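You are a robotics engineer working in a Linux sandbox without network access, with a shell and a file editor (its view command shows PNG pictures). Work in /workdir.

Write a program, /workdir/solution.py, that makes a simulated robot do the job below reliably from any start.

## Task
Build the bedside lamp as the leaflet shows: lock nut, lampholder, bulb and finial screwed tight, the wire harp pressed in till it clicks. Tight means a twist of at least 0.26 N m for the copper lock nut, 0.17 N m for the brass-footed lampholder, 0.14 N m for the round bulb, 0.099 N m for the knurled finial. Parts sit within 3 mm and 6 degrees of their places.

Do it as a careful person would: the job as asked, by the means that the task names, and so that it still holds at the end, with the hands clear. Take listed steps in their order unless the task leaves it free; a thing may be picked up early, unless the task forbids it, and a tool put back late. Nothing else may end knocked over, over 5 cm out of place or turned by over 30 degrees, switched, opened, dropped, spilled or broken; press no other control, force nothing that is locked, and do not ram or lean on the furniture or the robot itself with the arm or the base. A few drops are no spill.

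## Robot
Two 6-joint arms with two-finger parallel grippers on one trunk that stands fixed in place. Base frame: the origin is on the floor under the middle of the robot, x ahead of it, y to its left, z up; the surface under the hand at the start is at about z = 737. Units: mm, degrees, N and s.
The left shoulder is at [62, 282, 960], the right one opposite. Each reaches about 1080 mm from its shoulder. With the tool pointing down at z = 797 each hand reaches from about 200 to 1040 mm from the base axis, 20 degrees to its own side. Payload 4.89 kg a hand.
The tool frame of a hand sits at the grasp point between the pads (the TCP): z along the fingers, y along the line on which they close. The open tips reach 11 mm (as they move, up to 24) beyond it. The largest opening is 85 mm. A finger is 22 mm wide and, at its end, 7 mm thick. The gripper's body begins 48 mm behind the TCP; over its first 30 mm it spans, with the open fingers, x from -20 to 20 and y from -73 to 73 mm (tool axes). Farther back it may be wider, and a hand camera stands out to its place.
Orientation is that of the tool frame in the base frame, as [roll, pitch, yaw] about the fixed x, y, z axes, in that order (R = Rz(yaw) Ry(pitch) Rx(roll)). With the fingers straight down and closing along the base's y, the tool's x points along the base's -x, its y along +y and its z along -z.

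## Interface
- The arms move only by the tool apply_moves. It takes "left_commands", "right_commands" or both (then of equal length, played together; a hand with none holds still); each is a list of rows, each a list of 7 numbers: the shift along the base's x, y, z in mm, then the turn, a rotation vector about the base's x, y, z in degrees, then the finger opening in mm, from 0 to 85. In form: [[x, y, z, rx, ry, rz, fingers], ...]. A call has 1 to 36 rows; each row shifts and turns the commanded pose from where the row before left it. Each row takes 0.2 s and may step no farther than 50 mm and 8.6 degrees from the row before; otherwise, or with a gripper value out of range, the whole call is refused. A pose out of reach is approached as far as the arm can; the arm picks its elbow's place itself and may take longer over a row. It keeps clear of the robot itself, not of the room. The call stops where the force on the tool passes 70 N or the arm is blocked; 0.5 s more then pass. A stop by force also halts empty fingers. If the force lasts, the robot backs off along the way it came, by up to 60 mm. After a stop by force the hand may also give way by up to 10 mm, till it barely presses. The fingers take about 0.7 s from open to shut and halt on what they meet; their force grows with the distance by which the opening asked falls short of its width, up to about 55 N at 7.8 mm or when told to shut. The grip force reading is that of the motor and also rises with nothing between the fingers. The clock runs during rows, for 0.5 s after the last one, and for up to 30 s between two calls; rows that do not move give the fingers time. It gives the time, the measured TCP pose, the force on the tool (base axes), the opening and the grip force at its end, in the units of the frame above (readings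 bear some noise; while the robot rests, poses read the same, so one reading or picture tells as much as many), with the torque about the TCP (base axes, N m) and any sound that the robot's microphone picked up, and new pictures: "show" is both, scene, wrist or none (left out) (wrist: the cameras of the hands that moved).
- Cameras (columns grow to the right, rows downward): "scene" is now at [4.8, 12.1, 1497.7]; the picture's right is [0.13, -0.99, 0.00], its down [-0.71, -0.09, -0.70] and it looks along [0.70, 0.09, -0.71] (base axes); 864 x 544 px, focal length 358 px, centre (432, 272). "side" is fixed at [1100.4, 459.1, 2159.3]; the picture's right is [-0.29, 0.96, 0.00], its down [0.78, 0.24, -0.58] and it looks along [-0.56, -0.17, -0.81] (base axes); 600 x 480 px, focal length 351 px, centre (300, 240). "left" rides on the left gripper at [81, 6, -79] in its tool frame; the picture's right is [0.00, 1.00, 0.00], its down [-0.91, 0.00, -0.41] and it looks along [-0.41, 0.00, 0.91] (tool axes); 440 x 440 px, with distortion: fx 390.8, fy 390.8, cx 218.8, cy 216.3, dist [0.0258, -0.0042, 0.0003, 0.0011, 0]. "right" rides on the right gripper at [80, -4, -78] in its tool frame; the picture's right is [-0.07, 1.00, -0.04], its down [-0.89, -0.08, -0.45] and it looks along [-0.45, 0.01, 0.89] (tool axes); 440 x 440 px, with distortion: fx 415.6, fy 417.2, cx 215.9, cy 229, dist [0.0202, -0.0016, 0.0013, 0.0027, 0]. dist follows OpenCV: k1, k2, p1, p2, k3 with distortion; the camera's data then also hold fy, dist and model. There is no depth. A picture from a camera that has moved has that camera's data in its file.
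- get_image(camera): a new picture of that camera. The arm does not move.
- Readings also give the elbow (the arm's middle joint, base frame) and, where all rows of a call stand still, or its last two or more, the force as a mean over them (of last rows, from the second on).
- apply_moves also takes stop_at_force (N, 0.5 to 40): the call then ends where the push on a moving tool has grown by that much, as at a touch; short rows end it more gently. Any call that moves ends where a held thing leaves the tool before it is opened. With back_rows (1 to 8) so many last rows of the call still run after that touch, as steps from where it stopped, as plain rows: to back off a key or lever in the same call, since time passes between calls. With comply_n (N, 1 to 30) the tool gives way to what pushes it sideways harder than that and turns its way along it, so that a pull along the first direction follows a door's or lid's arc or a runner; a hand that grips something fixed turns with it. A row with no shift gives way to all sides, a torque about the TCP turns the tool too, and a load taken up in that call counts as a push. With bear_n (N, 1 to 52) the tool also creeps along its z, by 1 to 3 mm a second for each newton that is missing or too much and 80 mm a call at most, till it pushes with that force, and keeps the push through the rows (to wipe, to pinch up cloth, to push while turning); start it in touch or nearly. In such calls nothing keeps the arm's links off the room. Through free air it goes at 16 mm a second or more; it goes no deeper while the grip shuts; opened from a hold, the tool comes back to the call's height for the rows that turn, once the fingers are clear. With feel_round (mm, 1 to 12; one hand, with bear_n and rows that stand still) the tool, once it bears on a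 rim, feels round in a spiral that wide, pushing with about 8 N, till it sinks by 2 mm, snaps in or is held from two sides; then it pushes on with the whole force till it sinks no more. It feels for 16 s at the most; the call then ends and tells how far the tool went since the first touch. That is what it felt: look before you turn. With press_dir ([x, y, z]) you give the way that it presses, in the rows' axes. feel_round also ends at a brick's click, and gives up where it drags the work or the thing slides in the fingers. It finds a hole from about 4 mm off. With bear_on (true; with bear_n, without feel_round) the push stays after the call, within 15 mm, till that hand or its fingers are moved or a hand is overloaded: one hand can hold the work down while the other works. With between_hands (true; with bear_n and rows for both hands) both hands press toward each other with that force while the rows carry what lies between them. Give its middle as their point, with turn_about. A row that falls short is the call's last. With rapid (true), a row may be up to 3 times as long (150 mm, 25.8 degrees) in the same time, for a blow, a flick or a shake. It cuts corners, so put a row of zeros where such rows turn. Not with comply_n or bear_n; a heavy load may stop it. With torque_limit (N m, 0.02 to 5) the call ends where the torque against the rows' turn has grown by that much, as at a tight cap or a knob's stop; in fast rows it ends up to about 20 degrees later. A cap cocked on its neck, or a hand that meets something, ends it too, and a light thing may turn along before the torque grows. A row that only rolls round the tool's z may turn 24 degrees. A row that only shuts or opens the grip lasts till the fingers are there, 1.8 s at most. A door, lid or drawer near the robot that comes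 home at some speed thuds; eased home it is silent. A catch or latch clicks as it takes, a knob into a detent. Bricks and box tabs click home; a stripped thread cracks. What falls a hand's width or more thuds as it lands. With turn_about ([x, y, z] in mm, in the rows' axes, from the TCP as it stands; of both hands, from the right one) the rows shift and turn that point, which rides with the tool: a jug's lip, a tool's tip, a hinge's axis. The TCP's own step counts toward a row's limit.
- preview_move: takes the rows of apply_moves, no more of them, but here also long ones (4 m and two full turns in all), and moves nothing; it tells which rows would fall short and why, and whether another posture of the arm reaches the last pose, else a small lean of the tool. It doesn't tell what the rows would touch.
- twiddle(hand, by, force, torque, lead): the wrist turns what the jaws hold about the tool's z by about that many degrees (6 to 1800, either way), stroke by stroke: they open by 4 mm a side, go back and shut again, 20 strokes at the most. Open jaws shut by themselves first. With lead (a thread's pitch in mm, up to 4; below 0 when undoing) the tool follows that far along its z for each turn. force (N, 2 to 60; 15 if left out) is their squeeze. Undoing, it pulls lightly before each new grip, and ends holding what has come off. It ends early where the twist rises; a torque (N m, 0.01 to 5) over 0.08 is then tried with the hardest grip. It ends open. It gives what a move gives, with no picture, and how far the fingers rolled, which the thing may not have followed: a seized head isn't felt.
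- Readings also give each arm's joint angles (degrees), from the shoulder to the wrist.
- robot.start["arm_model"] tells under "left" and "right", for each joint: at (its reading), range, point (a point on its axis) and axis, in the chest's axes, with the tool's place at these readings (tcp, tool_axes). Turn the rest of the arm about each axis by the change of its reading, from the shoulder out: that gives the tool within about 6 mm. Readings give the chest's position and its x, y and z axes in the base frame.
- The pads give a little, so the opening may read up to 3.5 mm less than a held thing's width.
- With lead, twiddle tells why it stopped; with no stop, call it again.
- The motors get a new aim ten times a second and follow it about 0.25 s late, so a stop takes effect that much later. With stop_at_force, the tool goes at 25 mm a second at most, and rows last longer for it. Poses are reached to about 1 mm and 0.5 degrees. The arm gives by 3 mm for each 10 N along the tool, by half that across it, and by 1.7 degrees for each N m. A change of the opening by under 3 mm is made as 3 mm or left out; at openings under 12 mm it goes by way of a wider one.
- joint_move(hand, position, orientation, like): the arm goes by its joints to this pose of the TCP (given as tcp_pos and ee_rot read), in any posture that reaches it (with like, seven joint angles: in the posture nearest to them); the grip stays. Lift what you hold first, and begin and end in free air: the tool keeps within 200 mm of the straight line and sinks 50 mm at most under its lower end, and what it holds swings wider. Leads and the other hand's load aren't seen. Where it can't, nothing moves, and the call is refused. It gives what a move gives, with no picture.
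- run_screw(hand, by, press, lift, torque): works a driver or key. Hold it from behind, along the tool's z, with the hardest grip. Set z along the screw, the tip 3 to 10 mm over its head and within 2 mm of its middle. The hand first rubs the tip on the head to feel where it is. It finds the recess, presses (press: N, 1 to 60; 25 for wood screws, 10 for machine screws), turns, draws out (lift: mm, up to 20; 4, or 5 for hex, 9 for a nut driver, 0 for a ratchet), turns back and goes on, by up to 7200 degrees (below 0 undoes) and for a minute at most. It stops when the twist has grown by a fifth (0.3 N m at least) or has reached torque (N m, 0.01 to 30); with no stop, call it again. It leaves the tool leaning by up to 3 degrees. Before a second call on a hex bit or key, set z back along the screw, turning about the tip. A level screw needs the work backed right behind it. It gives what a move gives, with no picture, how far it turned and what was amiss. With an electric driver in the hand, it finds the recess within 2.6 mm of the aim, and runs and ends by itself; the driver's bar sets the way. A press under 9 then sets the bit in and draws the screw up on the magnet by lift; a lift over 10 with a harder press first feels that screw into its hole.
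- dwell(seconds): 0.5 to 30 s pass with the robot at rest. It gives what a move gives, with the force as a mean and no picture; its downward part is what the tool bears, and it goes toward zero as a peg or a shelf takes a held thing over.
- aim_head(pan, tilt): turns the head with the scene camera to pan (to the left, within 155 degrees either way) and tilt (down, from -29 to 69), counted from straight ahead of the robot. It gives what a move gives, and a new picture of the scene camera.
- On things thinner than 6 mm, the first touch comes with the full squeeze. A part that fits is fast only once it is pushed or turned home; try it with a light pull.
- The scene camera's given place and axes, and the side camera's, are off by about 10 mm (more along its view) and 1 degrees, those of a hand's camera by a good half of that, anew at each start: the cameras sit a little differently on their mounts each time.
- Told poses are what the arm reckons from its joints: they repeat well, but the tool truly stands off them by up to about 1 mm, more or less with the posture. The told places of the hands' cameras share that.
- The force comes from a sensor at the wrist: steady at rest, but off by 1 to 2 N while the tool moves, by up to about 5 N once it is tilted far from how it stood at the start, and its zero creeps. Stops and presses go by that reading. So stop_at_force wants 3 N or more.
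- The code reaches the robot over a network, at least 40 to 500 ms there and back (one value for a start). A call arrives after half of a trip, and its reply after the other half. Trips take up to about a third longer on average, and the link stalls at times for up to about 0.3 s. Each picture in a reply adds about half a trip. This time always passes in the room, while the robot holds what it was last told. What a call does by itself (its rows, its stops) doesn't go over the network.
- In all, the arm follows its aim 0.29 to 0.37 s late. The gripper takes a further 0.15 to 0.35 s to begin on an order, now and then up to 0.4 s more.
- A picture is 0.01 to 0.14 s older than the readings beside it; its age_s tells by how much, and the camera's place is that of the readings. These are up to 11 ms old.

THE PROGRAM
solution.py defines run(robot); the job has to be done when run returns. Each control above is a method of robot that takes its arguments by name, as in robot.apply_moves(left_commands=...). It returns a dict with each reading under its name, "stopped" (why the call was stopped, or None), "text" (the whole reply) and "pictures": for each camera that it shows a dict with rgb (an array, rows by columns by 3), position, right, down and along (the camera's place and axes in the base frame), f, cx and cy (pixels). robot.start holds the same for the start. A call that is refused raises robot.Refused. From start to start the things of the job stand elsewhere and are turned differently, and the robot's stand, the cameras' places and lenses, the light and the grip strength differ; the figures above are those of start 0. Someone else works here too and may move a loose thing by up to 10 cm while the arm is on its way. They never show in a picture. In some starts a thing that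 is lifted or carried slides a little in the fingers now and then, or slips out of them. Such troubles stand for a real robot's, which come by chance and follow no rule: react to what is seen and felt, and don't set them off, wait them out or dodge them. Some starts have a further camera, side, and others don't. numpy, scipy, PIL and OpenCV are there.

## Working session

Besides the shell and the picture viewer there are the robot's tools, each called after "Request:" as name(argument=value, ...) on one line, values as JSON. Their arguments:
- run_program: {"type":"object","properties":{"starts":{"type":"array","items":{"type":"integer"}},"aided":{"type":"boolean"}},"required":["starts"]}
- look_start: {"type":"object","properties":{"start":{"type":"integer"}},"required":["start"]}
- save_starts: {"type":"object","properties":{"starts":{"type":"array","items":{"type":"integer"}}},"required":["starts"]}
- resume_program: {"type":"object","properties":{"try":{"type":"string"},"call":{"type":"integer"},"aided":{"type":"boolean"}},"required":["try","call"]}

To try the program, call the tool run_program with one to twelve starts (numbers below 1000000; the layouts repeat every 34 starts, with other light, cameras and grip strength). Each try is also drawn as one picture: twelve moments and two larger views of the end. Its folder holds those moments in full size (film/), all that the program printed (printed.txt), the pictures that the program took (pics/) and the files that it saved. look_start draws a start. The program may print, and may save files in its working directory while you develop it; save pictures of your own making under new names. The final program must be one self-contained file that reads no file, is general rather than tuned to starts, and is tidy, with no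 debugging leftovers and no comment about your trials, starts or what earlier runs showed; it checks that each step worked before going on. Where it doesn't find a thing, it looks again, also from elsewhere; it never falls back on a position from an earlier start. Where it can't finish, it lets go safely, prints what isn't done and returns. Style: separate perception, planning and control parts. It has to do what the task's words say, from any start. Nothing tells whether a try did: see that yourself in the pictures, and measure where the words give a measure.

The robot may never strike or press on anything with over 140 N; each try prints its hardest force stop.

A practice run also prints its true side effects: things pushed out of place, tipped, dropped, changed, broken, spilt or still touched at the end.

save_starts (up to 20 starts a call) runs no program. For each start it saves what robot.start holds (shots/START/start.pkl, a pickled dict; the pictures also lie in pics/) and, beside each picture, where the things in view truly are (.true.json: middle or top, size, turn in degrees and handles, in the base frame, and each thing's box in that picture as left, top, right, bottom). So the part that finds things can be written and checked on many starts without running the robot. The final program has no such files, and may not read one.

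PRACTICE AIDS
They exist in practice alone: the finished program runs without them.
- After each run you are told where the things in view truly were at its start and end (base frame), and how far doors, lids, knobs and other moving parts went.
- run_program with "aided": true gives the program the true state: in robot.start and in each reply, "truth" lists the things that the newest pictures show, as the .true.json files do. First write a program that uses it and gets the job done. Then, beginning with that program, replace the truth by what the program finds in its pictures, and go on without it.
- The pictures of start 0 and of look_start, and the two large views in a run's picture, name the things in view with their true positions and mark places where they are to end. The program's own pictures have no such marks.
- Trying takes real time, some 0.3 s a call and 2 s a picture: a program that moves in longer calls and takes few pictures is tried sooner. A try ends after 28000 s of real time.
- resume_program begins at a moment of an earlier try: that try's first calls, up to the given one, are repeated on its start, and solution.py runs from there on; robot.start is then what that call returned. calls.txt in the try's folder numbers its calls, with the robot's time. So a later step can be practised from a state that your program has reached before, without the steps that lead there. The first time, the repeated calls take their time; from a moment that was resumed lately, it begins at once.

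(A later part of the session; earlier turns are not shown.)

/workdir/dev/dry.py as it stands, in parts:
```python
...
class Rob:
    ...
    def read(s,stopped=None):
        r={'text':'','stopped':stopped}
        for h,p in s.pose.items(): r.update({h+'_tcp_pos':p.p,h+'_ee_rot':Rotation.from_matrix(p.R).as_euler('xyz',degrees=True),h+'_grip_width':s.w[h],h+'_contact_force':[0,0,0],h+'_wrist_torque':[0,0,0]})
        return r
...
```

```bash
cd /workdir && sed -n 1,260p src/10_models.py
```

```text
# ======================================================================================
# Models: the parts
# ======================================================================================

GRAIN = 2.5  # spacing of the sample points on a shape

# How each material looks beside the grey mat: log(red / green), log(blue / green), log(brightness).
MATERIALS = {
    'brass': (0.18, -0.56, -0.2), 'maple': (0.12, -0.28, 0.05), 'walnut': (0.24, -0.18, -0.62),
    'copper': (0.42, -0.31, -0.25), 'teal': (-0.52, 0.08, -0.45), 'linen': (0.04, -0.1, 0.0),
    'beech': (0.2, -0.28, -0.05), 'white': (0.0, 0.01, 0.45), 'steel': (0.0, -0.01, 0.15),
    'black': (-0.01, 0.04, -0.95),
}
MATERIAL_NAMES = [*MATERIALS, 'hole']


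def _shares(size):
    count = max(1, int(np.ceil(size / GRAIN)))
    return (np.arange(count) + 0.5) / count


def lathe(profile, material, pose=Pose(), sides=32, stretch=(1, 1, 1), rounded=False):
    """Edge and surface samples of a turned solid.

    The profile is a closed loop of (radius, height[, material from here on]) that runs out
    along the bottom, up the outside and back along the top; the closing piece is the bore.
    A line shows where a material is named, and at corners that aren't rounded. An edge sample holds its
    place, its span, the normals of its two faces and whether it is a line; a surface sample its place,
    area vector and material.
    """
    ring = np.array([heading((k + 0.5) * 360 / sides) for k in range(sides)])
    grid = pose(np.array([(ring * v[0] + Z * v[1]) * stretch for v in profile]))
    above = np.roll(grid, -1, 0)
    beside, opposite = np.roll(grid, -1, 1), np.roll(above, -1, 1)
    areas = np.cross(opposite - grid, above - beside) / 2
    normals = unit(areas)
    paints = list(itertools.accumulate(profile, lambda last, v: v[2] if len(v) > 2 else last, initial=material))[1:]
    paints[-1] = 'hole'
    edges, skin = [], []
    bore = len(profile) - 1
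    for i in range(len(profile)):
        rim = (beside[i], normals[min(i, bore - 1)], normals[max(i - 1, 0)], len(profile[i]) > 2 or i in (0, bore))
        rib = (above[i], normals[i], np.roll(normals[i], 1, 0), False)
        for end, first, second, seam in (rim, rib) if i < bore else (rim,):
            span = end - grid[i]
            sharp = (seam | ((first * second).sum(1) < 0.72)) & (i == 0 or not rounded)
            shares = _shares(length(span).max())
            edges += [np.c_[grid[i] + s * span, span / len(shares), first, second, sharp] for s in shares if span.any()]
        across = max(length(beside[i] - grid[i]).max(), length(opposite[i] - above[i]).max())
        cells = list(itertools.product(_shares(length(above[i] - grid[i]).max()), _shares(across)))
        for a, b in cells if across else ():
            points = (1 - a) * ((1 - b) * grid[i] + b * beside[i]) + a * ((1 - b) * above[i] + b * opposite[i])
            skin.append(np.c_[points, areas[i] / len(cells), np.full(sides, MATERIAL_NAMES.index(paints[i]))])
    return np.vstack(edges), np.vstack(skin)


def tube(bore, radius, low, high, material, pose=Pose(), **options):
    return lathe([(bore, low), (radius, low), (radius, high), (bore, high)], material, pose, **options)


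def box(low, high, material):
    half = (np.array(high) - low) / 2
    middle = Pose((half + low) * [1, 1, 0])
    return tube(0, 2 ** 0.5, low[2], high[2], material, middle, sides=4, stretch=(half[0], half[1], 1))


def wire(points, radius, material):
    points = np.array(points, float)
    pieces = []
        edges, skin = tube(0, radius, 0, length(b - a), material, Pose(a, swing(Z, b - a)), sides=10)
        pieces.append((edges[abs(unit(edges[:, 3:6]) @ unit(b - a)) > 0.9], skin))
    return pieces


def arc(radius, centre, low, high, count=10):
    """Profile points of a sphere between two heights."""
    angles = np.linspace(*np.arcsin((np.array([low, high]) - centre) / radius), count)
    return [(round(radius * np.cos(a), 3), centre + radius * np.sin(a)) for a in angles]


class Shape:
    """Solids joined into one body, at the kit's nominal size."""

    def __init__(self, *solids):
        self.edges = np.vstack([edges for edges, _ in solids])
        self.skin = skin = np.vstack([skin for _, skin in solids])
        self.points = skin[:, :3]
        outside = length(skin[:, 3:6]) * (skin[:, 6] < len(MATERIALS))
        self.spots = skin[np.sort(np.random.default_rng(0).choice(len(skin), 400, p=outside / outside.sum()))]
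        self.middle = (self.edges[:, :3].min(0) + self.edges[:, :3].max(0)) / 2
        self.height = self.edges[:, 2].max()
        self.reach = length(self.points - self.middle).max()

    def solid(self, pose=Pose()):
        """The shape as one solid of a larger body."""
        edges, skin = self.edges.copy(), self.skin.copy()
        for table, width in ((edges, 12), (skin, 6)):
            table[:, :width] = (table[:, :width].reshape(-1, 3) @ pose.R.T).reshape(-1, width)
            table[:, :3] += pose.p
        return edges, skin


BORE = 5.45
FOOT_RADIUS, FOOT_HEIGHT, ROD_RADIUS, ROD_TOP = 62, 22, 4.9, 189.5
SADDLE_SEAT, SOCKET_X, SOCKET_TOP = 162, 36, 16
HARP_HUB, HARP_TOP = 124.5, 135
SHADE_HUB = 92
GLOBE_RADIUS, GLOBE_CENTRE, CAP_RADIUS, CAP_PITCH = 22.6, 47.8, 6.5, 2.8

FOOT = Shape(lathe([(0, 0), (FOOT_RADIUS, 0), (FOOT_RADIUS, 11), (48, 18), (25, FOOT_HEIGHT),
                    (ROD_RADIUS, FOOT_HEIGHT, 'brass'), (ROD_RADIUS, ROD_TOP), (0, ROD_TOP)], 'walnut', sides=48))
CUP = Shape(lathe([(BORE, 0), (27.9, 0), (27.9, 7.8), (19.3, 12), (BORE, 12)], 'brass'))
BARREL = Shape(lathe([(BORE, 0), (19, 0), (24, 7.4), (24, 20.6), (19, 28), (BORE, 28)], 'maple'))
RING = Shape(lathe([(BORE, 0), (14.4, 0), (14.4, 7.2), (13.7, 8), (BORE, 8)], 'brass'))
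BALL = Shape(lathe([(BORE, 0), *arc(26.1, 22, 0, 44), (BORE, 44)], 'teal'))
CONE = Shape(lathe([(BORE, 0), (21, 0), (21, 8.7), (11.9, 26), (BORE, 26)], 'walnut'))
SLEEVE = Shape(tube(BORE, 10, 0, 14, 'black'))
NUT = Shape(tube(5.15, 11.4, 0, 10, 'copper'))
SADDLE = Shape(tube(BORE, 10.4, 0, 9, 'steel'), box((8, -6.3, 0), (42.2, 6.3, 2.8), 'steel'),
               box((-42.2, -6.3, 0), (-8, 6.3, 2.8), 'steel'),
               *(tube(2.55, 6.3, 2.8, SOCKET_TOP, 'steel', Pose(X * x), sides=20) for x in (-SOCKET_X, SOCKET_X)))
HOLDER = Shape(lathe([(5.1, 0), (12.5, 0), (15.5, 4), (15.5, 9, 'white'), (15.5, 42), (7.5, 42)], 'brass'))
BULB = Shape(lathe([(0, 0), (3, 0), (CAP_RADIUS, 3.2), (CAP_RADIUS, 16.5), (8.9, 21), (8.9, 26.2, 'white'),
                    *arc(GLOBE_RADIUS, GLOBE_CENTRE, 30, 70, 13), (0, 70.4)], 'steel'))
FINIAL = Shape(lathe([(3.1, 0), (9, 0), (9, 8.5), (3.8, 12.3), (6.8, 16.8), (6.8, 19.8), (0, 27.7)], 'brass',
                     sides=20, rounded=True))
HARP_BOW = ((SOCKET_X, 0), (35.7, 26), (42, 64), (34.9, 97.7), (29.2, 104.9), (9, 119.3))
HARP = Shape(tube(0, 9, 115.3, HARP_HUB, 'brass', sides=20), tube(0, 2.8, HARP_HUB, HARP_TOP, 'brass', sides=12),
             *(piece for side in (-1, 1) for piece in wire([(side * x, 0, z) for x, z in HARP_BOW], 1.9, 'brass')))
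BLOCK = Shape(box((-82, -18, 0), (82, 18, 31), 'beech'))
SHADE = Shape(lathe([(72, 0), (74, 0), (74, 5.5, 'linen'), (50, 89, 'teal'), (49.6, 96), (46.7, 96)], 'teal', sides=48),
              tube(3.65, 11, SHADE_HUB - 3, SHADE_HUB, 'brass', sides=20),
              *(piece for yaw in (0, 120, 240)
                for piece in wire([heading(yaw) * r + Z * (SHADE_HUB - 1) for r in (11, 48)], 1.9, 'brass')))
HARP_IN_BLOCK = (-30.5, 0, 4)
LEAFLET_LENGTH = 350

# The work place, measured from the block that is screwed to it: x away from the robot, y to its left.
MAT = np.array([(-283, -123), (95, 525)])
OWN_BENCH = np.array([(-305, -290), (260, 580)])


def neighbours_height(x, y):
    """How high the things of the neighbouring work places may stand: a rack, and leaflets that lean back."""
    left, right = np.clip(1.75 * (x + 70), 0, 310) * (y > 598), np.clip(1.75 * (x - 60), 0, 310) * (y < -265)
    return np.maximum(left + right, 135 * (((y > 582) & (x < -90)) | (y > 620) | (y < -480)))


@dataclass(eq=False)
class Hold:
    """A round stretch of a part on which the pads can bear: its width and the ends of its axis."""
    width: float
    ends: np.ndarray
    cost: float = 0


def waist(width, low, high, x=0, cost=0):
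    return Hold(width, np.array([(x, 0, low), (x, 0, high)]), cost)


@dataclass(eq=False)
class Kind:
    """A kind of part. Its own z is up on the finished lamp."""
    name: str
    shape: Shape
    holds: list = field(default_factory=lambda: [waist(0, 0, 0)])
    squeeze: float = 85  # by how much less than its width the fingers are asked to close
    rests: tuple = (0,)  # tilts in which it is laid out
    fallen: tuple = ()  # further tilts in which it may come to rest
    period: int = 0  # turn about z after which it looks the same; 0 if round
    reversible: bool = False  # the same either way up
    rolls: tuple = ()  # if it is a sphere: the tilts worth trying
    stands: bool = True  # whether it can be stood up on the table
    perches: bool = False  # sits so loosely on its thread that it is started before it is let go
    most_lean: float = 100  # of the hand that sets it on the lamp
    contrast: float = 1  # how well its edges stand out from the mat


KINDS = {kind.name: kind for kind in (
    Kind('foot', FOOT, [waist(10, 172, 189)]),
    Kind('block', BLOCK, period=180),
    Kind('cup', CUP, [waist(54, 0, 7.6)], fallen=(90, 180)),
    Kind('barrel', BARREL, [waist(46, 7.4, 20.6)], fallen=(90,), reversible=True),
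    Kind('ring', RING, [waist(28.5, 0, 8)], fallen=(90,), reversible=True),
    Kind('ball', BALL, [waist(50, 18, 26)], fallen=(45, 90), reversible=True, rolls=(0, 30, 45, 60, 75, 90)),
    Kind('cone', CONE, [waist(40, 0, 8.7)], fallen=(118, 180)),
    Kind('sleeve', SLEEVE, [waist(19, 0, 14)], fallen=(90,), reversible=True, contrast=0.65),
    Kind('saddle', SADDLE, [waist(20, 0, 9), *(waist(12.6, 0, SOCKET_TOP, x, 40) for x in (-SOCKET_X, SOCKET_X))],
         fallen=(90, 180), period=180, contrast=0.55),
    Kind('nut', NUT, [waist(23, 0, 10)], fallen=(90,), reversible=True),
    Kind('lampholder', HOLDER, [waist(31, 20, 40)], rests=(90,), fallen=(0, 180), perches=True, most_lean=3),
    Kind('bulb', BULB, [waist(45, GLOBE_CENTRE - 4, GLOBE_CENTRE + 4)], squeeze=5, rests=(70, 107),
         rolls=(70, *range(113, 40, -6)), stands=False),
    Kind('harp', HARP, [waist(18, 115.3, HARP_HUB), waist(5.6, HARP_HUB, HARP_TOP, cost=25)], fallen=(86,), period=180,
         stands=False),
    Kind('shade', SHADE, [Hold(4, np.outer((19, 35), heading(yaw)) + Z * (SHADE_HUB - 1)) for yaw in (0, 120, 240)],
         period=120, most_lean=12),
    Kind('finial', FINIAL, [waist(17.8, 0, 8.5)], squeeze=5, rests=(100,), fallen=(0,), perches=True, most_lean=3,
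         contrast=0.8),
)}


@dataclass
class Thread:
    pitch: float
    travel: float  # from where the part rests when it is set on, down to its seat
    tight: float  # the twist that the task asks for
    nudge: float = 1.5  # the step of the last turns
    lean: float = 1.5  # how far the hand's aim is lowered during them


@dataclass
class Step:
    """One panel of the leaflet. Heights are those of the part's underside over the table."""
    kind: Kind
    seat: float
    entry: float = ROD_TOP  # where it first meets what it goes on
    thread: Thread = None

    @property
    def landing(self):
        return self.seat + (self.thread.travel if self.thread else 0)


STEPS = [Step(KINDS[name], *rest) for name, *rest in (
    ('cup', 22), ('barrel', 34), ('ring', 62), ('ball', 70), ('ring', 114), ('cone', 122), ('sleeve', 148),
    ('saddle', SADDLE_SEAT),
    ('nut', 171, ROD_TOP, Thread(1.0, 7.2, 0.26, nudge=3.5, lean=6)),
    ('lampholder', 182.8, ROD_TOP, Thread(1.0, 4.4, 0.17)),
    ('bulb', 206.6, 225, Thread(CAP_PITCH, 7.8, 0.14)),
    ('harp', 165.4, SADDLE_SEAT + SOCKET_TOP),
    ('shade', 202.4, 213),
    ('finial', 293.4, 300.5, Thread(1.0, 6.5, 0.099)),
)]


class Thing:
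    """A part of some kind, at a pose and a scale."""

    def __init__(self, kind, pose, scale):
        self.kind, self.shape, self.pose, self.scale = kind, kind.shape, pose, scale
        self.middle = self.place(self.shape.middle)
        self.handle = self.place(kind.holds[0].ends.mean(0))
        self.reach = self.shape.reach * scale

    def place(self, points):
        return self.pose(np.asarray(points) * self.scale)

    @cached_property
    def points(self):
        return self.place(self.shape.points)

    @cached_property
    def footprint(self):
        return cv2.convexHull(self.points[:, :2].astype('f'))

    @property
```

```bash
cd /workdir && ls runs | tail -12; cat dev/lg.sh; grep -n "" runs/029_start59/printed.txt | cut -c1-200 | tail -40; ls runs/029_start59/ | grep state | tr '\n' ' '
```

```text
028_start63
028_start64
028_start65
029_start59
029_start65
029_start66
029_start67
029_start68
029_start69
029_start70
029_start71
029_start72
#!/bin/sh
# lg.sh RUN LO HI [a]   (a: with moves)
awk -v lo=$2 -v hi=$3 '$1+0>=lo && $1+0<=hi && $1~/^[0-9]/' /workdir/runs/$1/log.txt | grep -v '< look' | if [ "$4" = a ]; then cat; else grep -Ev '^[0-9]+ [0-9]+ +[lr] ?[0-9]+ d\[[^S]*N *$'; fi | sed -E 's/^([0-9]+) [0-9]+ +/\1 /; s/ \([0-4]\.[0-9]s\)//; s/force on the tool changed.*/touch/' | cut -c1-${W:-190}
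1:Snag: stopped in row 7 (left hand): the held thing left the tool; the commanded pose is now the measured one.
2:The nut is tight at 0.42 N m.
3:The lampholder is tight at 0.54 N m.
4:The bulb is tight at 0.52 N m.
5:Snag: test drop.
6:Snag: stopped in row 7 (right hand): the held thing left the tool; the commanded pose is now the measured one.
7:Snag: the fingers did not close on the harp.
8:Snag: the harp is not where it was.
9:Snag: the fingers did not close on the harp.
10:Snag: the harp is not where it was.
11:Snag: the fingers did not close on the harp.
12:Snag: the harp is not where it was.
13:Snag: the harp did not click.
14:Not done: harp, shade, finial.
15:calls 1021 clock 2276 cpu 373
state0055_cup.pk state0103_barrel.pk state0124_ring.pk state0144_ball.pk state0164_ring.pk state0196_cone.pk state0216_sleeve.pk state0236_saddle.pk state0244_saddle.pk state0277_nut.pk state0389_lampholder.pk state0501_bulb.pk state0576_harp.pk state0596_harp.pk state0661_harp.pk state0788_harp.pk state0799_harp.pk state0854_harp.pk state0865_harp.pk state0879_harp.pk state0928_harp.pk state1021_end.pk 
```

```bash
cd /workdir && cat dev/hooks.py
```

```text
# ======== development hooks (not part of the final program) ========
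import pickle as _pk, traceback as _tb, time as _tm, io as _io, zlib as _zl, base64 as _b64
np.set_printoptions(suppress=True, precision=1, linewidth=200)
_NAMES={'round lamp foot':'foot','brass foot cup':'cup','maple barrel':'barrel','brass ring':'ring','glazed ball':'ball','walnut cone':'cone','black neck sleeve':'sleeve','harp saddle':'saddle','linen shade':'shade','copper lock nut':'nut','brass-footed lampholder':'lampholder','round bulb':'bulb','wire harp':'harp','knurled finial':'finial'}
class _D: n=0; f=None; truth=[]; clock=0; depth=0; looks=[]; job=None
def _log(*a):
    if _D.f is None: _D.f=open('log.txt','w',buffering=1)
    import re
    print(_D.n,f'{_D.clock:.0f}',re.sub(r' *\]',']',re.sub(r'\[ ','[',re.sub(' +',' ',' '.join(map(str,a))))).replace('. ',' ').replace('.]',']'),file=_D.f)
def _fp(p): return f'{p.p} ax{np.round(p.axis*57.3,1)} yaw{bearing(p.R[:,0]):.1f}'
def _cmp(th):
    if th is None: return 'None'
    s=f'{th.kind.name} mid{th.middle} tilt{th.tilt:.1f} dir{bearing(th.pose.R[:,2 if th.lying else 0]):.0f}'
    c=[t for t in _D.truth if _NAMES.get(t['name'])==th.kind.name]
    if c:
        t=min(c,key=lambda t:length(np.array(t['centre'])-th.middle))
        s+=f" ERR{th.middle-t['centre']} Ttilt{t.get('tilt')} Tyaw{t.get('yaw')}"
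    return s
class _Rob:
    def __init__(s,r): s._r=r; s.start=r.start; s.Refused=r.Refused
    def __getattr__(s,name):
        f=getattr(s._r,name)
        def call(**k):
            try: r=f(**k)
            except Exception as e:
                _log('REFUSED',name,e,k); raise
            _D.n+=1; _D.clock=r.get('clock',_D.clock)
            if name=='get_image': _D.truth=r.get('truth') or []
            else:
                hs=[h for h in SIDES if h+'_commands' in k] or [k.get('hand','left')]
                for h in hs:
                    rows=np.array(k.get(h+'_commands',[[0]*7])); o={a:b for a,b in k.items() if 'commands' not in a}
                    x=[l for l in r['text'].splitlines() if any(w in l for w in('heard','reach','short','slid'))]
                    _log(f"    {h[0]}{len(rows):2d} d{rows[:,:6].sum(0)} g{rows[-1,6]} {' '.join(a[:4]+str(b) for a,b in o.items())} -> {np.array(r[h+'_tcp_pos'])} F{np.array(r[h+'_contact_force'])} Tz{r[h+'_wrist_torque'][2]:.2f} w{r[h+'_grip_width']} {r[h+'_gripper_force']}N",('STOP:'+r['stopped'][11:].replace('hand): the ','')[:45]) if r['stopped'] else '',*x)
            return r
        return call
_STATIC={id(v):('K',k) for k,v in KINDS.items()}
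_STATIC.update({id(v):('S',i) for i,v in enumerate(STEPS)})
_STATIC.update({id(v.shape):('H',k) for k,v in KINDS.items()})
_STATIC.update({id(h):('O',(k,i)) for k,v in KINDS.items() for i,h in enumerate(v.holds)})
class _P(_pk.Pickler):
    def persistent_id(s,o):
        if isinstance(o,_Rob): return ('R',0)
        if isinstance(o,type) and globals().get(o.__name__) is o and o.__module__==Pose.__module__: return ('C',o.__name__)
        return _STATIC.get(id(o))
class _U(_pk.Unpickler):
    robot=None
    def persistent_load(s,p):
        t,k=p
        return s.robot if t=='R' else globals()[k] if t=='C' else KINDS[k] if t=='K' else STEPS[k] if t=='S' else KINDS[k].shape if t=='H' else KINDS[k[0]].holds[k[1]]
Thing.__getstate__=lambda s:{k:v for k,v in s.__dict__.items() if k not in('points','footprint')}
def _dumps(o):
    b=_io.BytesIO(); _P(b).dump(o); return _zl.compress(b.getvalue(),1)
def _loads(b,robot=None):
    u=_U(_io.BytesIO(_zl.decompress(b))); u.robot=robot; return u.load()
def _wrap(owner,name,before=None,after=None):
    f=globals().get(name) if owner is None else getattr(owner,name,None)
    if f is None: return
    def g(*a,**k):
        if before:
            m=before(*a,**k)
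            if m is not None: _log('>',name,m)
        t=_tm.process_time()
        try: r=f(*a,**k)
        except Snag as e:
            if not getattr(e,'logged',0): _log('!!SNAG in',name,e); e.logged=1
            raise
        except Exception as e:
            if not getattr(e,'logged',0): _log('!!EXC',_tb.format_exc()); e.logged=1
            raise
        if after: _log('<',name,after(r,*a,**k),f'({_tm.process_time()-t:.1f}s)')
        return r
    if owner is None: globals()[name]=g
    else: setattr(owner,name,g)
def _fg(g): return g and f'{g.hand} {g.thing.kind.name} tool {_fp(g.tool)} lean{g.lean:.0f} cost{g.cost:.0f} held{g.held.pose.p}'
def _fm(m): return m and f'{_fg(m.grasp)} goal {m.goal and _fp(m.goal)}'
def _look(v,arm):
    _D.looks.append(dict(n=_D.n,hand=arm.hand,tool=arm.pose,opening=arm.opening,held=arm.grasp and arm.grasp.held.kind.name!='foot' and arm.grasp.held,truth=_D.truth)); return arm.hand
def _save(job,tag):
    open(f'state{_D.n:04d}_{tag}.pk','wb').write(_dumps(job)); open('looks.pk','wb').write(_dumps(_D.looks))
def _build(job,step):
    _save(job,step.kind.name)
    if _STOP and step.kind.name==_STOP: raise KeyboardInterrupt
    return f'=========== {step.kind.name}'
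def _scene(r,job,*a): return f'table {job.scene.table:.1f} scale {job.scene.scale:.3f}\n'+'\n'.join('        '+_cmp(t) for t in job.scene.things())
def _install():
    _wrap(Arm,'look',None,_look)
    _wrap(Job,'build',_build)
    _wrap(Job,'survey',lambda j:'',_scene)
    _wrap(Job,'take',lambda j,g:_fg(g))
    for n in 'put_on screw_home check_lamp put_back make_room slide_lamp set_down sweep withdraw sight_saddle'.split(): _wrap(Job,n,lambda *a,**k:'')
    _wrap(Job,'confirm',lambda j,d:[t.kind.name for t in d] or None)
    _wrap(None,'locate_held',None,lambda r,v,t:f'backing {r[0]:.2f} moved{r[1].handle-t.handle} turned{turn_vector(r[1].pose.R@t.pose.R.T)}')
    _wrap(Job,'sight_load',None,lambda r,j,arm,v:_cmp(arm.load))
    _wrap(Search,'find',None,lambda r,s,k,*a,**kk:f'{k.name} {r[0]:.2f} {_cmp(r[1])}')
    _wrap(Sight,'track',None,lambda r,s,t,*a,**k:f'{t.kind.name} backing {r[0]:.2f} hue {s.hue(r[1]):.2f} moved{r[1].handle-t.handle} turned{turn_vector(r[1].pose.R@t.pose.R.T)}')
    _wrap(None,'sight_resting',None,lambda r,*a:_cmp(r))
    _wrap(None,'locate_lamp',None,lambda r,s,l:f'{r[0]:.2f} moved{r[1].pose.p-l.pose.p} {_cmp(r[1])}')
    _wrap(None,'turn_to_saddle',None,lambda r,s,l:f"{bearing(l.pose.R[:,0]):.1f} -> {r and round(bearing(r.pose.R[:,0]),1)} true {[t.get('yaw') for t in _D.truth if t['name']=='harp saddle']}")
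    _wrap(None,'find_on_lamp',None,lambda r,s,sc,st,*a:r and f'{s.backing(r):.2f} over seat {r.pose.p[2]-sc.on_lamp(st.kind,st.seat).pose.p[2]:.1f} {_cmp(r)}')
    _wrap(None,'centre_on_lamp',None,lambda r,s,sc,p:f'moved{r.pose.p-p.pose.p} {_cmp(r)}')
    _wrap(None,'plan_part',None,lambda r,*a:_fm(r))
    _wrap(None,'plan_site',None,lambda r,*a:f'{r[0]} {[t.kind.name for t in r[1]]}')
    _wrap(None,'enter',lambda arm,m,d:_fp(m),lambda r,arm,m,d:f'at {arm.load.pose.p-m.p}')
    _wrap(None,'lower',None,lambda r,arm,h:f'{r} over {arm.load.pose.p[2]-h:.1f}')
    for n in 'resists_pull centre_by_touch press_till_click start_thread tighten screw_down'.split(): _wrap(None,n,lambda *a,**k:'',lambda r,*a,**k:r)
def _tests(robot):
    here=np.array(robot.start['pictures']['left']['position']) if 'left' in robot.start['pictures'] else np.zeros(3)
    if length(here-[468.6, 282.9, 1165.2])<1:
        f=resists_pull
        def g(arm):
            r=f(arm)
            if r and arm.catch:
                _log('TEST forced pop')
                for _ in range(4):
                    if arm.catch=='open' or arm.force[2]<-6: break
                    arm.shift(Z*1.0)
                arm.ease(); keep_harp_in(arm)
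            return r
        globals()['resists_pull']=g
    if length(here-[535.7, 432.7, 1110.4])<1:
        h=Job.put_on
        def k(job,step,arm):
            if step.kind.name=='harp' and not getattr(_D,'dropped',0):
                _D.dropped=1;_log('TEST drop')
                job.travel(arm,arm.aim.shifted([-110,0,110])); arm.set_fingers(40); arm.set_fingers(0); raise Snag('test drop')
            return h(job,step,arm)
        Job.put_on=k
def run(robot):
    if _TESTS: _tests(robot)
    _install(); rob=_Rob(robot); t0=_tm.time()
    if _STATE:
        _D.n=_CALL; job=_loads(_b64.b64decode(_STATE),rob); fresh=Job(rob)
        for k,v in fresh.__dict__.items(): job.__dict__.setdefault(k,v)
        for k,v in fresh.scene.__dict__.items(): job.scene.__dict__.setdefault(k,v)
        Job.survey=lambda j:None
        for h,arm in job.arms.items():
            for k,v in fresh.arms[h].__dict__.items(): arm.__dict__.setdefault(k,v)
    else: job=Job(rob)
    try: job.run()
    except KeyboardInterrupt: print('stopped before',_STOP)
    except Exception: _log(_tb.format_exc()); print(_tb.format_exc()[-600:])
    finally:
        _save(job,'end'); print(f'calls {_D.n} clock {_D.clock:.0f} cpu {_tm.process_time():.0f}')
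```

```bash
cd /workdir && W=170 dev/lg.sh 029_start59 928 1000 a | grep -v "track\|locate_held" | cut -c1-170 | tail -75
```

```text
934 < turn_to_saddle 21.9 -> 21.9 true [-158.0]
934 < plan_part right harp tool [793 -62.4 766.3] ax[-3.6 3.4 -57.1] yaw136.7 lean93 cost53 held[-129.5 -0 11.9] goal [711.1 -182.4 743.7] ax[-57.2 3.3 2.4] yaw-93.3
934 > take right harp tool [793 -62.4 766.3] ax[-3.6 3.4 -57.1] yaw136.7 lean93 cost53 held[-129.5 -0 11.9]
935 l15 d[-259.6 317.7 74.5 6.5 6.1 94] g85.0 -> [479.8 459.8 1090.1] F[0 -0.7 0.4] Tz0.00 w84.9 0.1N 
936 r 1 d[0 0 0 0 0 0] g16.2 -> [479.9 -459.8 1089.9] F[0.5 0 -0.3] Tz0.03 w16.4 0.3N 
937 r17 d[313 397.6 -278.7 1.8 4.5 -43.3] g16.2 -> [792.6 -62.4 811] F[-0.1 -1.2 0] Tz0.01 w16.4 0.1N 
938 < sight_resting harp mid[838.2 -107.1 745.8] tilt87.6 dir133 ERR[0.2 0.9 -10.2] Ttilt100 Tyaw-133.0
939 r 2 d[1.1 1.9 0 0 0 -3.3] g16.2 -> [793.6 -60.3 810.9] F[0.2 -1 0.3] Tz0.01 w16.4 0.2N 
940 r15 d[0 0 -45 0 0 0] g16.2 stop4 -> [794.3 -60.2 766] F[1 -1.2 0.1] Tz0.05 w16.4 0.0N 
941 r 1 d[0 0 0 0 0 0] g0.0 -> [794.3 -60.2 766.2] F[1.1 -1.1 0.3] Tz0.04 w5.3 69.0N 
942 r 7 d[0 0 45 0 0 0] g0.0 -> [793.9 -60.6 811] F[0.9 -1 -0.9] Tz0.02 w5.3 69.4N 
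942 > set_down 
943 r23 d[-210.7 -114.5 -14.4 0 0.1 43.3] g0.0 -> [583.5 -175.1 797.2] F[0.1 -0.9 -0.1] Tz0.02 w5.3 69.6N 
944 < sight_load harp mid[647.5 -178.8 776.5] tilt87.4 dir177 ERR[-0.5 0.2 -10.5] Ttilt100 Tyaw-90.0
945 r 2 d[0 0 -5 0 0 0] g0.0 -> [583.6 -175.1 792] F[0.8 -1.1 -0.5] Tz0.03 w5.3 69.3N 
946 r15 d[0 0 -29 0 0 0] g0.0 stop4 -> [583.6 -175.3 766] F[0.1 -0.1 0.8] Tz0.06 w4.7 69.8N STOP:row 15 (right touch
947 r 1 d[0 0 0 0 0 0] g16.2 -> [583.5 -175.3 766] F[-0.3 -0.2 0] Tz0.04 w16.1 0.0N 
948 r 7 d[0 0 45 0 0 0] g16.2 -> [583.5 -175.1 810.4] F[-0.5 -0.4 -1] Tz0.00 w16.1 0.0N 
949 < sight_resting harp mid[652.2 -175.2 745.6] tilt87.8 dir177 ERR[-0.8 -0.2 1.6] Ttilt86 Tyaw-93.0
949 < plan_part left harp tool [580.1 -171.5 767.1] ax[14.8 -0.8 -55.3] yaw177.1 lean73 cost63 held[-125.2 -0 58.3] goal None
949 > take left harp tool [580.1 -171.5 767.1] ax[14.8 -0.8 -55.3] yaw177.1 lean73 cost63 held[-125.2 -0 58.3]
950 r13 d[-103.6 -284.7 279 0.1 -5.1 3.3] g16.2 -> [480 -459.4 1089.5] F[0.6 -1.2 -1.2] Tz0.01 w16.1 0.1N 
951 l 1 d[0 0 0 0 0 0] g16.2 -> [480 459.6 1090.1] F[-0.2 -0.6 0.1] Tz-0.01 w16.7 0.1N 
952 l20 d[100.1 -631.5 -277.9 -0.4 -15 -3] g16.2 -> [580 -171.5 812.3] F[0 -1.4 0.6] Tz0.03 w16.7 0.1N 
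953 < sight_resting harp mid[650.6 -175.9 745.5] tilt88.0 dir177 ERR[-2.4 -0.9 1.5] Ttilt86 Tyaw-93.0
954 l 2 d[-1.6 -0.7 0 0 0 0.1] g16.2 -> [578.8 -172.8 812.6] F[-0.6 -0.7 0.6] Tz-0.01 w16.7 0.1N 
955 l15 d[0 0 -45.2 0 0 0] g16.2 stop4 -> [578.9 -172.8 766.9] F[-1.4 -0.9 0.7] Tz-0.01 w16.7 0.2N 
956 l 1 d[0 0 0 0 0 0] g0.0 -> [578.9 -172.8 766.9] F[-1.2 -0.8 0.9] Tz-0.02 w5.3 70.0N 
957 l 7 d[0 0 45 0 0 0] g0.0 -> [578.7 -172.8 812.1] F[-0.4 -1.4 0.1] Tz0.00 w5.3 70.2N 
957 > put_on 
958 l36 d[191.5 324 427.5 -60.2 43.1 114.5] g0.0 -> [769.6 151 1239.2] F[-1.7 -2.1 -2.7] Tz0.36 w5.3 69.7N 
959 l 8 d[0 0 -80 0 0 0] g0.0 -> [769.7 151.1 1159.6] F[-1.7 -1.3 -2.1] Tz0.34 w5.3 69.5N 
961 l 6 d[-78 -31 0 0 0 0] g0.0 -> [692.1 120.3 1159.7] F[-1.4 -1 -2.8] Tz0.26 w5.3 69.4N 
962 < sight_load harp mid[698.8 103 1086.7] tilt0.2 dir21 ERR[-1.2 1 0.7] Ttilt1 Tyaw23.0
963 l 5 d[39 15.5 -1.5 0 0 0] g0.0 -> [731.2 136 1157.7] F[-2.1 -1.4 -2.1] Tz0.40 w5.3 70.1N 
964 l25 d[0 0 -107.7 0 0 0] g0.0 stop4 -> [731.4 135.9 1050.2] F[-2 -1.3 -2.2] Tz0.37 w5.3 69.7N 
965 < sight_load harp mid[738.1 118.6 977.2] tilt0.2 dir21 ERR[-0.9 0.6 1.2] Ttilt1 Tyaw23.0
965 > enter [738 118.9 905] ax[0 0 57.3] yaw21.9
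966 l 3 d[0 0 0 0 0 0] g0.0 -> [731.4 135.9 1050.3] F[-2.1 -1.6 -2.5] Tz0.40 w5.3 69.4N 
967 l 2 d[0 0 -5.5 0 0 0] g0.0 -> [731.4 136.1 1044.5] F[-1.3 -1.5 -2.1] Tz0.28 w5.3 69.5N 
968 l 9 d[0 0 -8 0 0 0] g0.0 stop4 -> [730.9 136.1 1042.5] F[-1.9 -1.9 -1.7] Tz0.38 w5.3 69.7N STOP:row 6 (left touch
969 l 3 d[0 0 3 0 0 0] g0.0 -> [731.1 136 1045.7] F[-1.2 -1.8 -2.8] Tz0.27 w5.3 69.5N 
970 l 2 d[1.7 0.2 -0.8 -0.1 0 0.3] g0.0 -> [733.1 136.1 1044.5] F[-1.7 -1.9 -2.3] Tz0.35 w5.3 69.8N 
971 l 9 d[0 0 -8 0 0 0] g0.0 stop4 -> [732.9 136.1 1042.5] F[-1.2 -1.1 -1] Tz0.26 w5.3 69.5N STOP:row 6 (left touch
972 l 3 d[0 0 3 0 0 0] g0.0 -> [732.9 136.2 1045.5] F[-1.5 -1.8 -2.4] Tz0.34 w5.3 69.7N 
973 l 2 d[-1.1 1.6 -0.8 -0.1 0 -0.1] g0.0 -> [732 137.6 1044.7] F[-1.3 -1.1 -2.5] Tz0.27 w5.3 69.8N 
974 l 9 d[0 0 -8 0 0 0] g0.0 stop4 -> [731.6 138 1042.2] F[-1.4 -1.4 -2] Tz0.31 w5.3 69.8N STOP:row 7 (left touch
975 l 3 d[0 0 3 0 0 0] g0.0 -> [731.8 137.8 1045.1] F[-1.7 -0.8 -2.7] Tz0.29 w5.3 69.8N 
976 l 2 d[-1.4 -0.3 -0.5 -0.1 -0.1 -0.1] g0.0 -> [730.1 137.8 1044.8] F[-1.9 -1.4 -2.7] Tz0.36 w5.3 70.0N 
977 l 9 d[0 0 -8 0 0 0] g0.0 stop4 -> [729.8 137.6 1042.3] F[-1.9 -1.3 -2.6] Tz0.43 w5.3 69.4N STOP:row 6 (left touch
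978 l 3 d[0 0 3 0 0 0] g0.0 -> [729.6 137.6 1045.5] F[-1.4 -1.4 -2.2] Tz0.29 w5.3 69.5N 
979 l 2 d[-0.4 -1.3 -0.6 0.4 0 0.4] g0.0 -> [729.9 135.9 1045.2] F[-2.3 -1.7 -3.2] Tz0.42 w5.3 69.5N 
980 l 9 d[0 0 -8 0 0 0] g0.0 stop4 -> [729.6 136.2 1042.6] F[-1.5 -0.9 -1.9] Tz0.27 w5.3 69.6N STOP:row 6 (left touch
981 l 3 d[0 0 3 0 0 0] g0.0 -> [729.9 135.9 1045.5] F[-1.6 -1.2 -3.4] Tz0.32 w5.3 69.5N 
982 l 2 d[0.6 -1.3 -0.9 -0.2 0 -0.2] g0.0 -> [730.6 134.9 1044.4] F[-1.1 -1.3 -3] Tz0.26 w5.3 69.6N 
983 l 9 d[0 0 -8 0 0 0] g0.0 stop4 -> [730.8 135 1036.6] F[-1.1 -1.8 -3.1] Tz0.34 w5.3 69.6N 
983 < enter at [-0.3 -0.9 -5.2]
983 > press_till_click 
984 l 3 d[0.1 -0.2 -0.9 0 0 0] g0.0 -> [730.9 135.2 1035.7] F[-1.3 -2.3 -3.3] Tz0.37 w5.3 70.1N 
985 l 3 d[0.1 -0.2 -0.9 0 0 0] g0.0 -> [731 134.2 1034.4] F[-1 -1.4 -2.6] Tz0.38 w5.3 70.0N 
986 l 3 d[0.1 -0.2 -0.9 0 0 0] g0.0 -> [731.2 134.5 1033.3] F[-0.9 -1 -2.8] Tz0.31 w5.3 69.7N 
987 l 3 d[0.1 -0.2 -0.9 0 0 0] g0.0 -> [731.2 134.5 1033.4] F[-0.8 -1 -2.6] Tz0.29 w5.3 69.8N 
988 l 3 d[0.1 -0.2 -0.9 0 0 0] g0.0 -> [731.1 134.4 1032.5] F[-0.9 -0.9 -3] Tz0.30 w5.3 69.9N 
989 l 3 d[0.1 -0.2 -0.9 0 0 0] g0.0 -> [731.4 133.5 1031.4] F[-0.7 -0.8 -2.8] Tz0.31 w5.3 69.5N 
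990 l 3 d[0.1 -0.2 -0.9 0 0 0] g0.0 -> [731.5 133.6 1030.3] F[-0.8 -0.8 -2.8] Tz0.26 w5.3 69.6N 
991 l 3 d[0.1 -0.2 -0.9 0 0 0] g0.0 -> [731.3 133.7 1030.3] F[-1.4 -1.5 0] Tz0.28 w5.3 69.7N 
992 l 3 d[0.1 -0.2 -0.9 0 0 0] g0.0 -> [730.8 132.8 1029.9] F[-1.8 -0.3 2.2] Tz0.24 w5.3 69.6N 
993 l 3 d[0.1 0 -0.9 0 0 0] g0.0 -> [730.8 132.8 1029.9] F[-1.6 -0.6 2.2] Tz0.21 w5.3 69.4N 
994 l 3 d[0.1 -0.1 -0.9 0 0 0] g0.0 -> [730.8 132.6 1029.3] F[-2.8 -1.6 4.8] Tz0.32 w5.3 69.9N 
995 l 3 d[0 -0.2 -0.9 0 0 0] g0.0 -> [731 132.6 1029.4] F[-3.5 -1.5 5.1] Tz0.33 w5.3 70.0N 
996 l 3 d[-0.1 -0.2 -0.9 0 0 0] g0.0 -> [731 132.5 1029.3] F[-4.3 -1.7 7.3] Tz0.35 w5.3 69.7N 
997 l 3 d[-0.2 -0.2 -0.9 0 0 0] g0.0 -> [730.5 132.1 1029.1] F[-4.2 -1.9 9.3] Tz0.29 w5.3 70.0N 
998 l 3 d[-0.1 -0.2 -0.9 0 0 0] g0.0 -> [729.8 131.8 1028.7] F[-4.7 -2.2 11.7] Tz0.27 w5.3 70.1N 
999 l 3 d[-0.2 -0.2 -0.9 0 0 0] g0.0 -> [729.2 131.3 1028.6] F[-5.3 -2.4 13.5] Tz0.28 w5.3 70.1N 
1000 l 3 d[-0.3 -0.3 -0.9 0 0 0] g0.0 -> [729.3 131.2 1028.5] F[-5.1 -2.7 13.4] Tz0.25 w5.3 69.6N 
```

```bash
cd /workdir && W=170 dev/lg.sh 029_start59 1001 1021 a | grep -v "track\|locate_held" | cut -c1-150 | tail -32; ls -d runs/*start59; for r in runs/02[78]_start59; do grep -A22 "> press_till_click" $r/log.txt | cut -c1-150 | head -24; done
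```

```text
1001 l 3 d[-0.2 -0.3 -0.9 0 0 0] g0.0 -> [728.2 130.8 1028] F[-5.4 -2.3 15.4] Tz0.17 w5.3 69.8N 
1002 l 3 d[-0.3 -0.2 -0.9 0 0 0] g0.0 -> [727.7 130.1 1027.8] F[-6.5 -3.7 17.5] Tz0.26 w5.3 69.8N 
1003 l 3 d[-0.4 -0.5 -0.9 0 0 0] g0.0 -> [727.3 130.2 1027.6] F[-6.7 -4.6 17.7] Tz0.32 w5.3 70.0N 
1004 l 3 d[-0.3 -0.6 -0.9 0 0 0] g0.0 -> [726.6 129.4 1026.9] F[-6.7 -4.1 20] Tz0.18 w5.3 70.2N 
1005 l 3 d[-0.4 -0.5 -0.9 0 0 0] g0.0 -> [725.9 128.4 1026.8] F[-7 -4.5 19.9] Tz0.20 w5.3 70.4N 
1006 l 3 d[-0.4 -0.6 -0.9 0 0 0] g0.0 -> [725.9 128.3 1026.7] F[-7.7 -4.8 22.8] Tz0.17 w5.3 69.9N 
1007 l 3 d[-0.5 -0.6 -0.9 0 0 0] g0.0 -> [725.5 128 1026.5] F[-4.3 -2.9 25.2] Tz0.17 w5.3 69.9N 
1008 l 3 d[-0.1 -0.4 -0.9 0 0 0] g0.0 -> [725.6 128 1026.5] F[-4.4 -2.9 25.4] Tz0.18 w5.3 69.9N 
1009 l 4 d[-0.8 0.9 5.1 0 0 0] g0.0 -> [725.7 128.1 1026.6] F[-3.9 -3.8 16.2] Tz0.08 w5.6 70.3N 
1009 !!SNAG in press_till_click the harp did not click
1009 > withdraw 
1009 > put_back 
1010 l 3 d[0 0 0 0 0 0] g0.0 -> [725.7 128.2 1026.6] F[-4.5 -3.5 16.5] Tz0.16 w5.6 69.6N 
1011 l13 d[0 0 12 0 0 0] g0.0 stop4 -> [727.4 129.2 1031] F[-0.2 -0.7 -3.2] Tz0.32 w5.3 70.0N 
1011 > set_down 
1012 l36 d[-113.6 -217.4 -102 51 -30.3 -104.7] g0.0 -> [614.2 -88.6 929.4] F[0.6 -0.1 0] Tz0.01 w5.3 69.6N 
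1013 l14 d[-32.5 -62.1 -131.2 -2.7 -19.1 -29.9] g0.0 -> [581.3 -150.6 798.2] F[0 -0.4 -0.9] Tz0.00 w5.3 70.3N 
1014 < sight_load harp mid[647.9 -178.5 776.7] tilt87.9 dir157 ERR[-4.1 0.5 1.7] Ttilt86 Tyaw-111.0
1015 l 2 d[0 0 -5 0 0 0] g0.0 -> [581.2 -150.7 793] F[0.2 -0.2 0] Tz-0.01 w5.3 70.0N 
1016 l15 d[0 0 -29 0 0 0] g0.0 stop4 -> [581.3 -150.7 765.6] F[-0.4 0.1 3] Tz0.01 w5.3 70.1N 
1017 l 1 d[0 0 0 0 0 0] g16.2 -> [581 -150.5 763.6] F[-0.9 -0.4 0.3] Tz0.01 w16.1 0.0N 
1018 l 7 d[0 0 45 0 0 0] g16.2 -> [581.1 -150.5 809.1] F[-0.2 -1.2 0.5] Tz0.01 w16.1 0.0N 
1019 < sight_resting harp mid[649.8 -181.7 746.7] tilt88.3 dir157 ERR[-3.2 0.3 2.7] Ttilt86 Tyaw-113.0
1020 l24 d[-100.9 610.6 280.9 3 14.6 22.9] g16.2 -> [480.1 460 1090.1] F[-0.2 -0.7 -0.1] Tz-0.01 w16.1 0.0N 
1021 r 5 d[0 0 0 0 0 0] g16.2 -> [479.6 -459.5 1089.6] F[0.3 -0.2 -0.4] Tz0.01 w16.1 0.0N 
runs/026_start59
runs/028_start59
runs/029_start59
```

```bash
cd /workdir && cat runs/026_start59/printed.txt | cut -c1-150 | tail -8; echo; cat runs/028_start59/printed.txt | cut -c1-150| tail -8; for r in runs/026_start59; do grep -A16 "> press_till_click" $r/log.txt | cut -c1-150 | head -20; done; echo; for r in runs/029_start6[5689]; do grep -B2 "heard.*snap" $r/log.txt | cut -c1-150 | head -3; done
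```

```text
Snag: the harp is not to be seen.
Snag: the harp is not to be seen.
Snag: the hand met something above the harp.
Snag: stopped in row 3 (right hand): the held thing left the tool; the commanded pose is now the measured one.
Snag: the harp is not to be seen.
Snag: the harp is not to be seen.
Not done: harp, shade, finial.
calls 1555 clock 3492 cpu 699

Snag: no hand can get at the cup.
Snag: no hand can get at the cup.
Snag: no hand can get at the cup.
Snag: no hand can get at the cup.
Snag: no hand can get at the cup.
Snag: no hand can get at the cup.
Not done: cup, barrel, ring, ball, ring, cone, sleeve, saddle, nut, lampholder, bulb, harp, shade, finial.
calls 301 clock 672 cpu 176
1294 2853 > press_till_click 
1295 2854  r 3 d[-0.1 0.3 -1 0 0 0] g0.0 -> [741.6 103.1 1040.4] F[2.6 -1.7 -0.8] Tz0.32 w5.3 69.1N 
1296 2856  r 3 d[-0.1 0.3 -1 0 0 0] g0.0 -> [741.7 102.9 1039.4] F[2.6 -1.8 -0.7] Tz0.31 w0.0 58.0N STOP:row 3 (right held thing left the tool; the co
1296 2856 !!SNAG in press_till_click stopped in row 3 (right hand): the held thing left the tool; the commanded pose is now the measured one
1296 2856 > put_back 
1297 2857  r 3 d[0 0 0 0 0 0] g0.0 -> [741.7 102.9 1039.3] F[2.4 -2 -0.5] Tz0.28 w0.0 58.3N 
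1298 2859  r 1 d[0 0 0 0 0 0] g16.3 -> [741.7 102.9 1039.3] F[2.1 -1.9 -0.7] Tz0.26 w16.1 0.0N 
1298 2859 > check_lamp 
1299 2864  r19 d[-261.7 -562.9 50.6 -44.2 34.3 -104.6] g16.3 -> [479.6 -460.1 1090.1] F[1.4 0 0.1] Tz0.01 w16.1 0.0N 
1300 2867  l12 d[184.2 -307.4 53.6 -6.2 -29.2 -23.8] g85.0 -> [664.8 151.7 1143.6] F[-0.4 -0.6 -0.8] Tz0.01 w85.2 0.0N 
1301 2868  l 2 d[-0.6 0.9 0 -0.2 -0.3 0.2] g85.0 -> [664.5 153.1 1143.3] F[-0.4 -1.1 -1.1] Tz0.03 w85.2 0.0N 
1302 2868 < look left (0.0s)
1303 2871  l 8 d[32.1 36.4 0 -0.1 0 -35] g85.0 -> [696.2 189 1144.1] F[-0.5 -1.2 -1.9] Tz0.07 w85.2 0.1N 
1304 2871 < look left (0.0s)
1305 2875  l12 d[-37.5 -84.6 0 0 0 70] g85.0 -> [658.7 105 1144.1] F[0.4 -0.3 -0.6] Tz-0.05 w85.2 0.1N 
1306 2875 < look left (0.0s)
1306 2875 < track foot backing 0.48 hue 0.64 moved[-0.6 -1 -1.7] turned[0 0 0] (0.5s)

648 1554  l 3 d[-0.1 0 -1.2 0 0 0] g0.0 -> [693.3 280.2 1049.3] F[-3.5 1.7 5.9] Tz-0.08 w18.0 86.3N 
649 1556  l 3 d[-0.2 0 -1.1 0 0 0] g0.0 -> [692.9 280.3 1049.1] F[-2.3 1.2 7.6] Tz-0.11 w18.0 86.9N 
650 1557  l 3 d[-0.1 -0.1 -1.2 0 0 0] g0.0 -> [693 280.6 1048.4] F[-4 3.3 8.2] Tz-0.14 w18.0 86.8N heard: snap
705 1511  r 3 d[0.1 0 -1.7 0 0 0] g0.0 -> [700.1 19.8 1038.3] F[0.9 0.1 0.7] Tz0.03 w16.8 31.5N 
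706 1512  r 3 d[0.1 0 -1.7 0 0 0] g0.0 -> [700 19.8 1037.8] F[0.9 -0.2 3.8] Tz0.04 w16.8 31.9N 
707 1514  r 3 d[0 0 -1.7 0 0 0] g0.0 -> [700.4 19.9 1037] F[0.8 1.6 3.8] Tz0.10 w16.8 31.7N heard: snap
572 1226  r 3 d[0.4 -0.1 -1.3 0 0 0] g0.0 -> [731.8 95.7 1046.5] F[-1.3 0.8 5.8] Tz-0.01 w18.3 60.8N 
573 1227  r 3 d[0 0 -1.2 0 0 0] g0.0 -> [731.7 95.9 1046.4] F[-1.1 0.2 7.6] Tz-0.02 w18.3 60.8N 
574 1229  r 3 d[0 -0.1 -1.2 0 0 0] g0.0 -> [731 96.1 1045.5] F[-3.5 0.7 8.2] Tz-0.02 w18.3 60.8N heard: snap
563 1178  r 3 d[0.2 -0.1 -1.3 0 0 0] g0.0 -> [697.8 100.5 1031.1] F[-4.9 -0.2 9.9] Tz0.25 w17.3 40.1N 
564 1179  r 3 d[0.1 -0.2 -1.3 0 0 0] g0.0 -> [697.8 100.1 1031] F[-4.8 0.2 11.1] Tz0.23 w17.3 39.5N 
565 1180  r 3 d[0.1 -0.2 -1.3 0 0 0] g0.0 -> [697.4 100 1029.9] F[-5.5 1.5 13.3] Tz0.17 w17.3 40.4N heard: snap
```

```bash
cd /workdir && cat > /tmp/snaps.py <<'E'
import glob,re
out=[]
for f in sorted(glob.glob('runs/*/log.txt')):
    L=open(f).read().splitlines()
    for i,l in enumerate(L):
        if '> press_till_click' in l:
            fs=[];ok=False;z=[]
            for m in L[i+1:]:
                g=re.search(r'-> \[([^\]]*)\] F\[([^\]]*)\]',m)
                if not g: break
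                fs.append([float(x) for x in g.group(2).split()]); z.append(float(g.group(1).split()[2]))
                if 'snap' in m: ok=True;break
            if fs:
                F=max(fs,key=lambda a:a[2])
                out.append(f"{f[5:-8]}:{'ok' if ok else 'NO'} n{len(fs)} F{F[2]:.0f}/{(F[0]**2+F[1]**2)**.5:.0f}")
print('; '.join(out))
E
python3 /tmp/snaps.py
```

```text
022_start43:ok n8 F10/2; 023_start44:ok n8 F7/2; 023_start46:ok n7 F2/3; 023_start55:ok n7 F5/3; 025_start45:ok n11 F9/3; 025_start49:ok n7 F4/2; 025_start50:ok n7 F1/1; 025_start51:ok n7 F2/3; 025_start52:ok n7 F5/5; 026_start47:ok n6 F4/4; 026_start48:ok n8 F5/1; 026_start51:ok n6 F5/3; 026_start53:ok n6 F4/4; 026_start54:ok n7 F5/3; 026_start56:ok n12 F13/5; 026_start57:ok n8 F5/3; 026_start58:ok n8 F3/4; 026_start59:NO n2 F-1/3; 028_start47:ok n6 F3/5; 028_start47:ok n16 F44/3; 028_start48:ok n8 F6/2; 028_start60:ok n11 F12/5; 028_start61:ok n9 F9/2; 028_start62:ok n8 F14/5; 028_start63:ok n7 F2/1; 028_start64:ok n9 F10/2; 029_start59:NO n26 F25/5; 029_start65:ok n10 F8/5; 029_start66:ok n6 F4/1; 029_start67:ok n6 F4/4; 029_start68:ok n10 F8/4; 029_start69:ok n9 F13/6; 029_start70:ok n9 F10/2; 029_start72:ok n8 F5/4
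```

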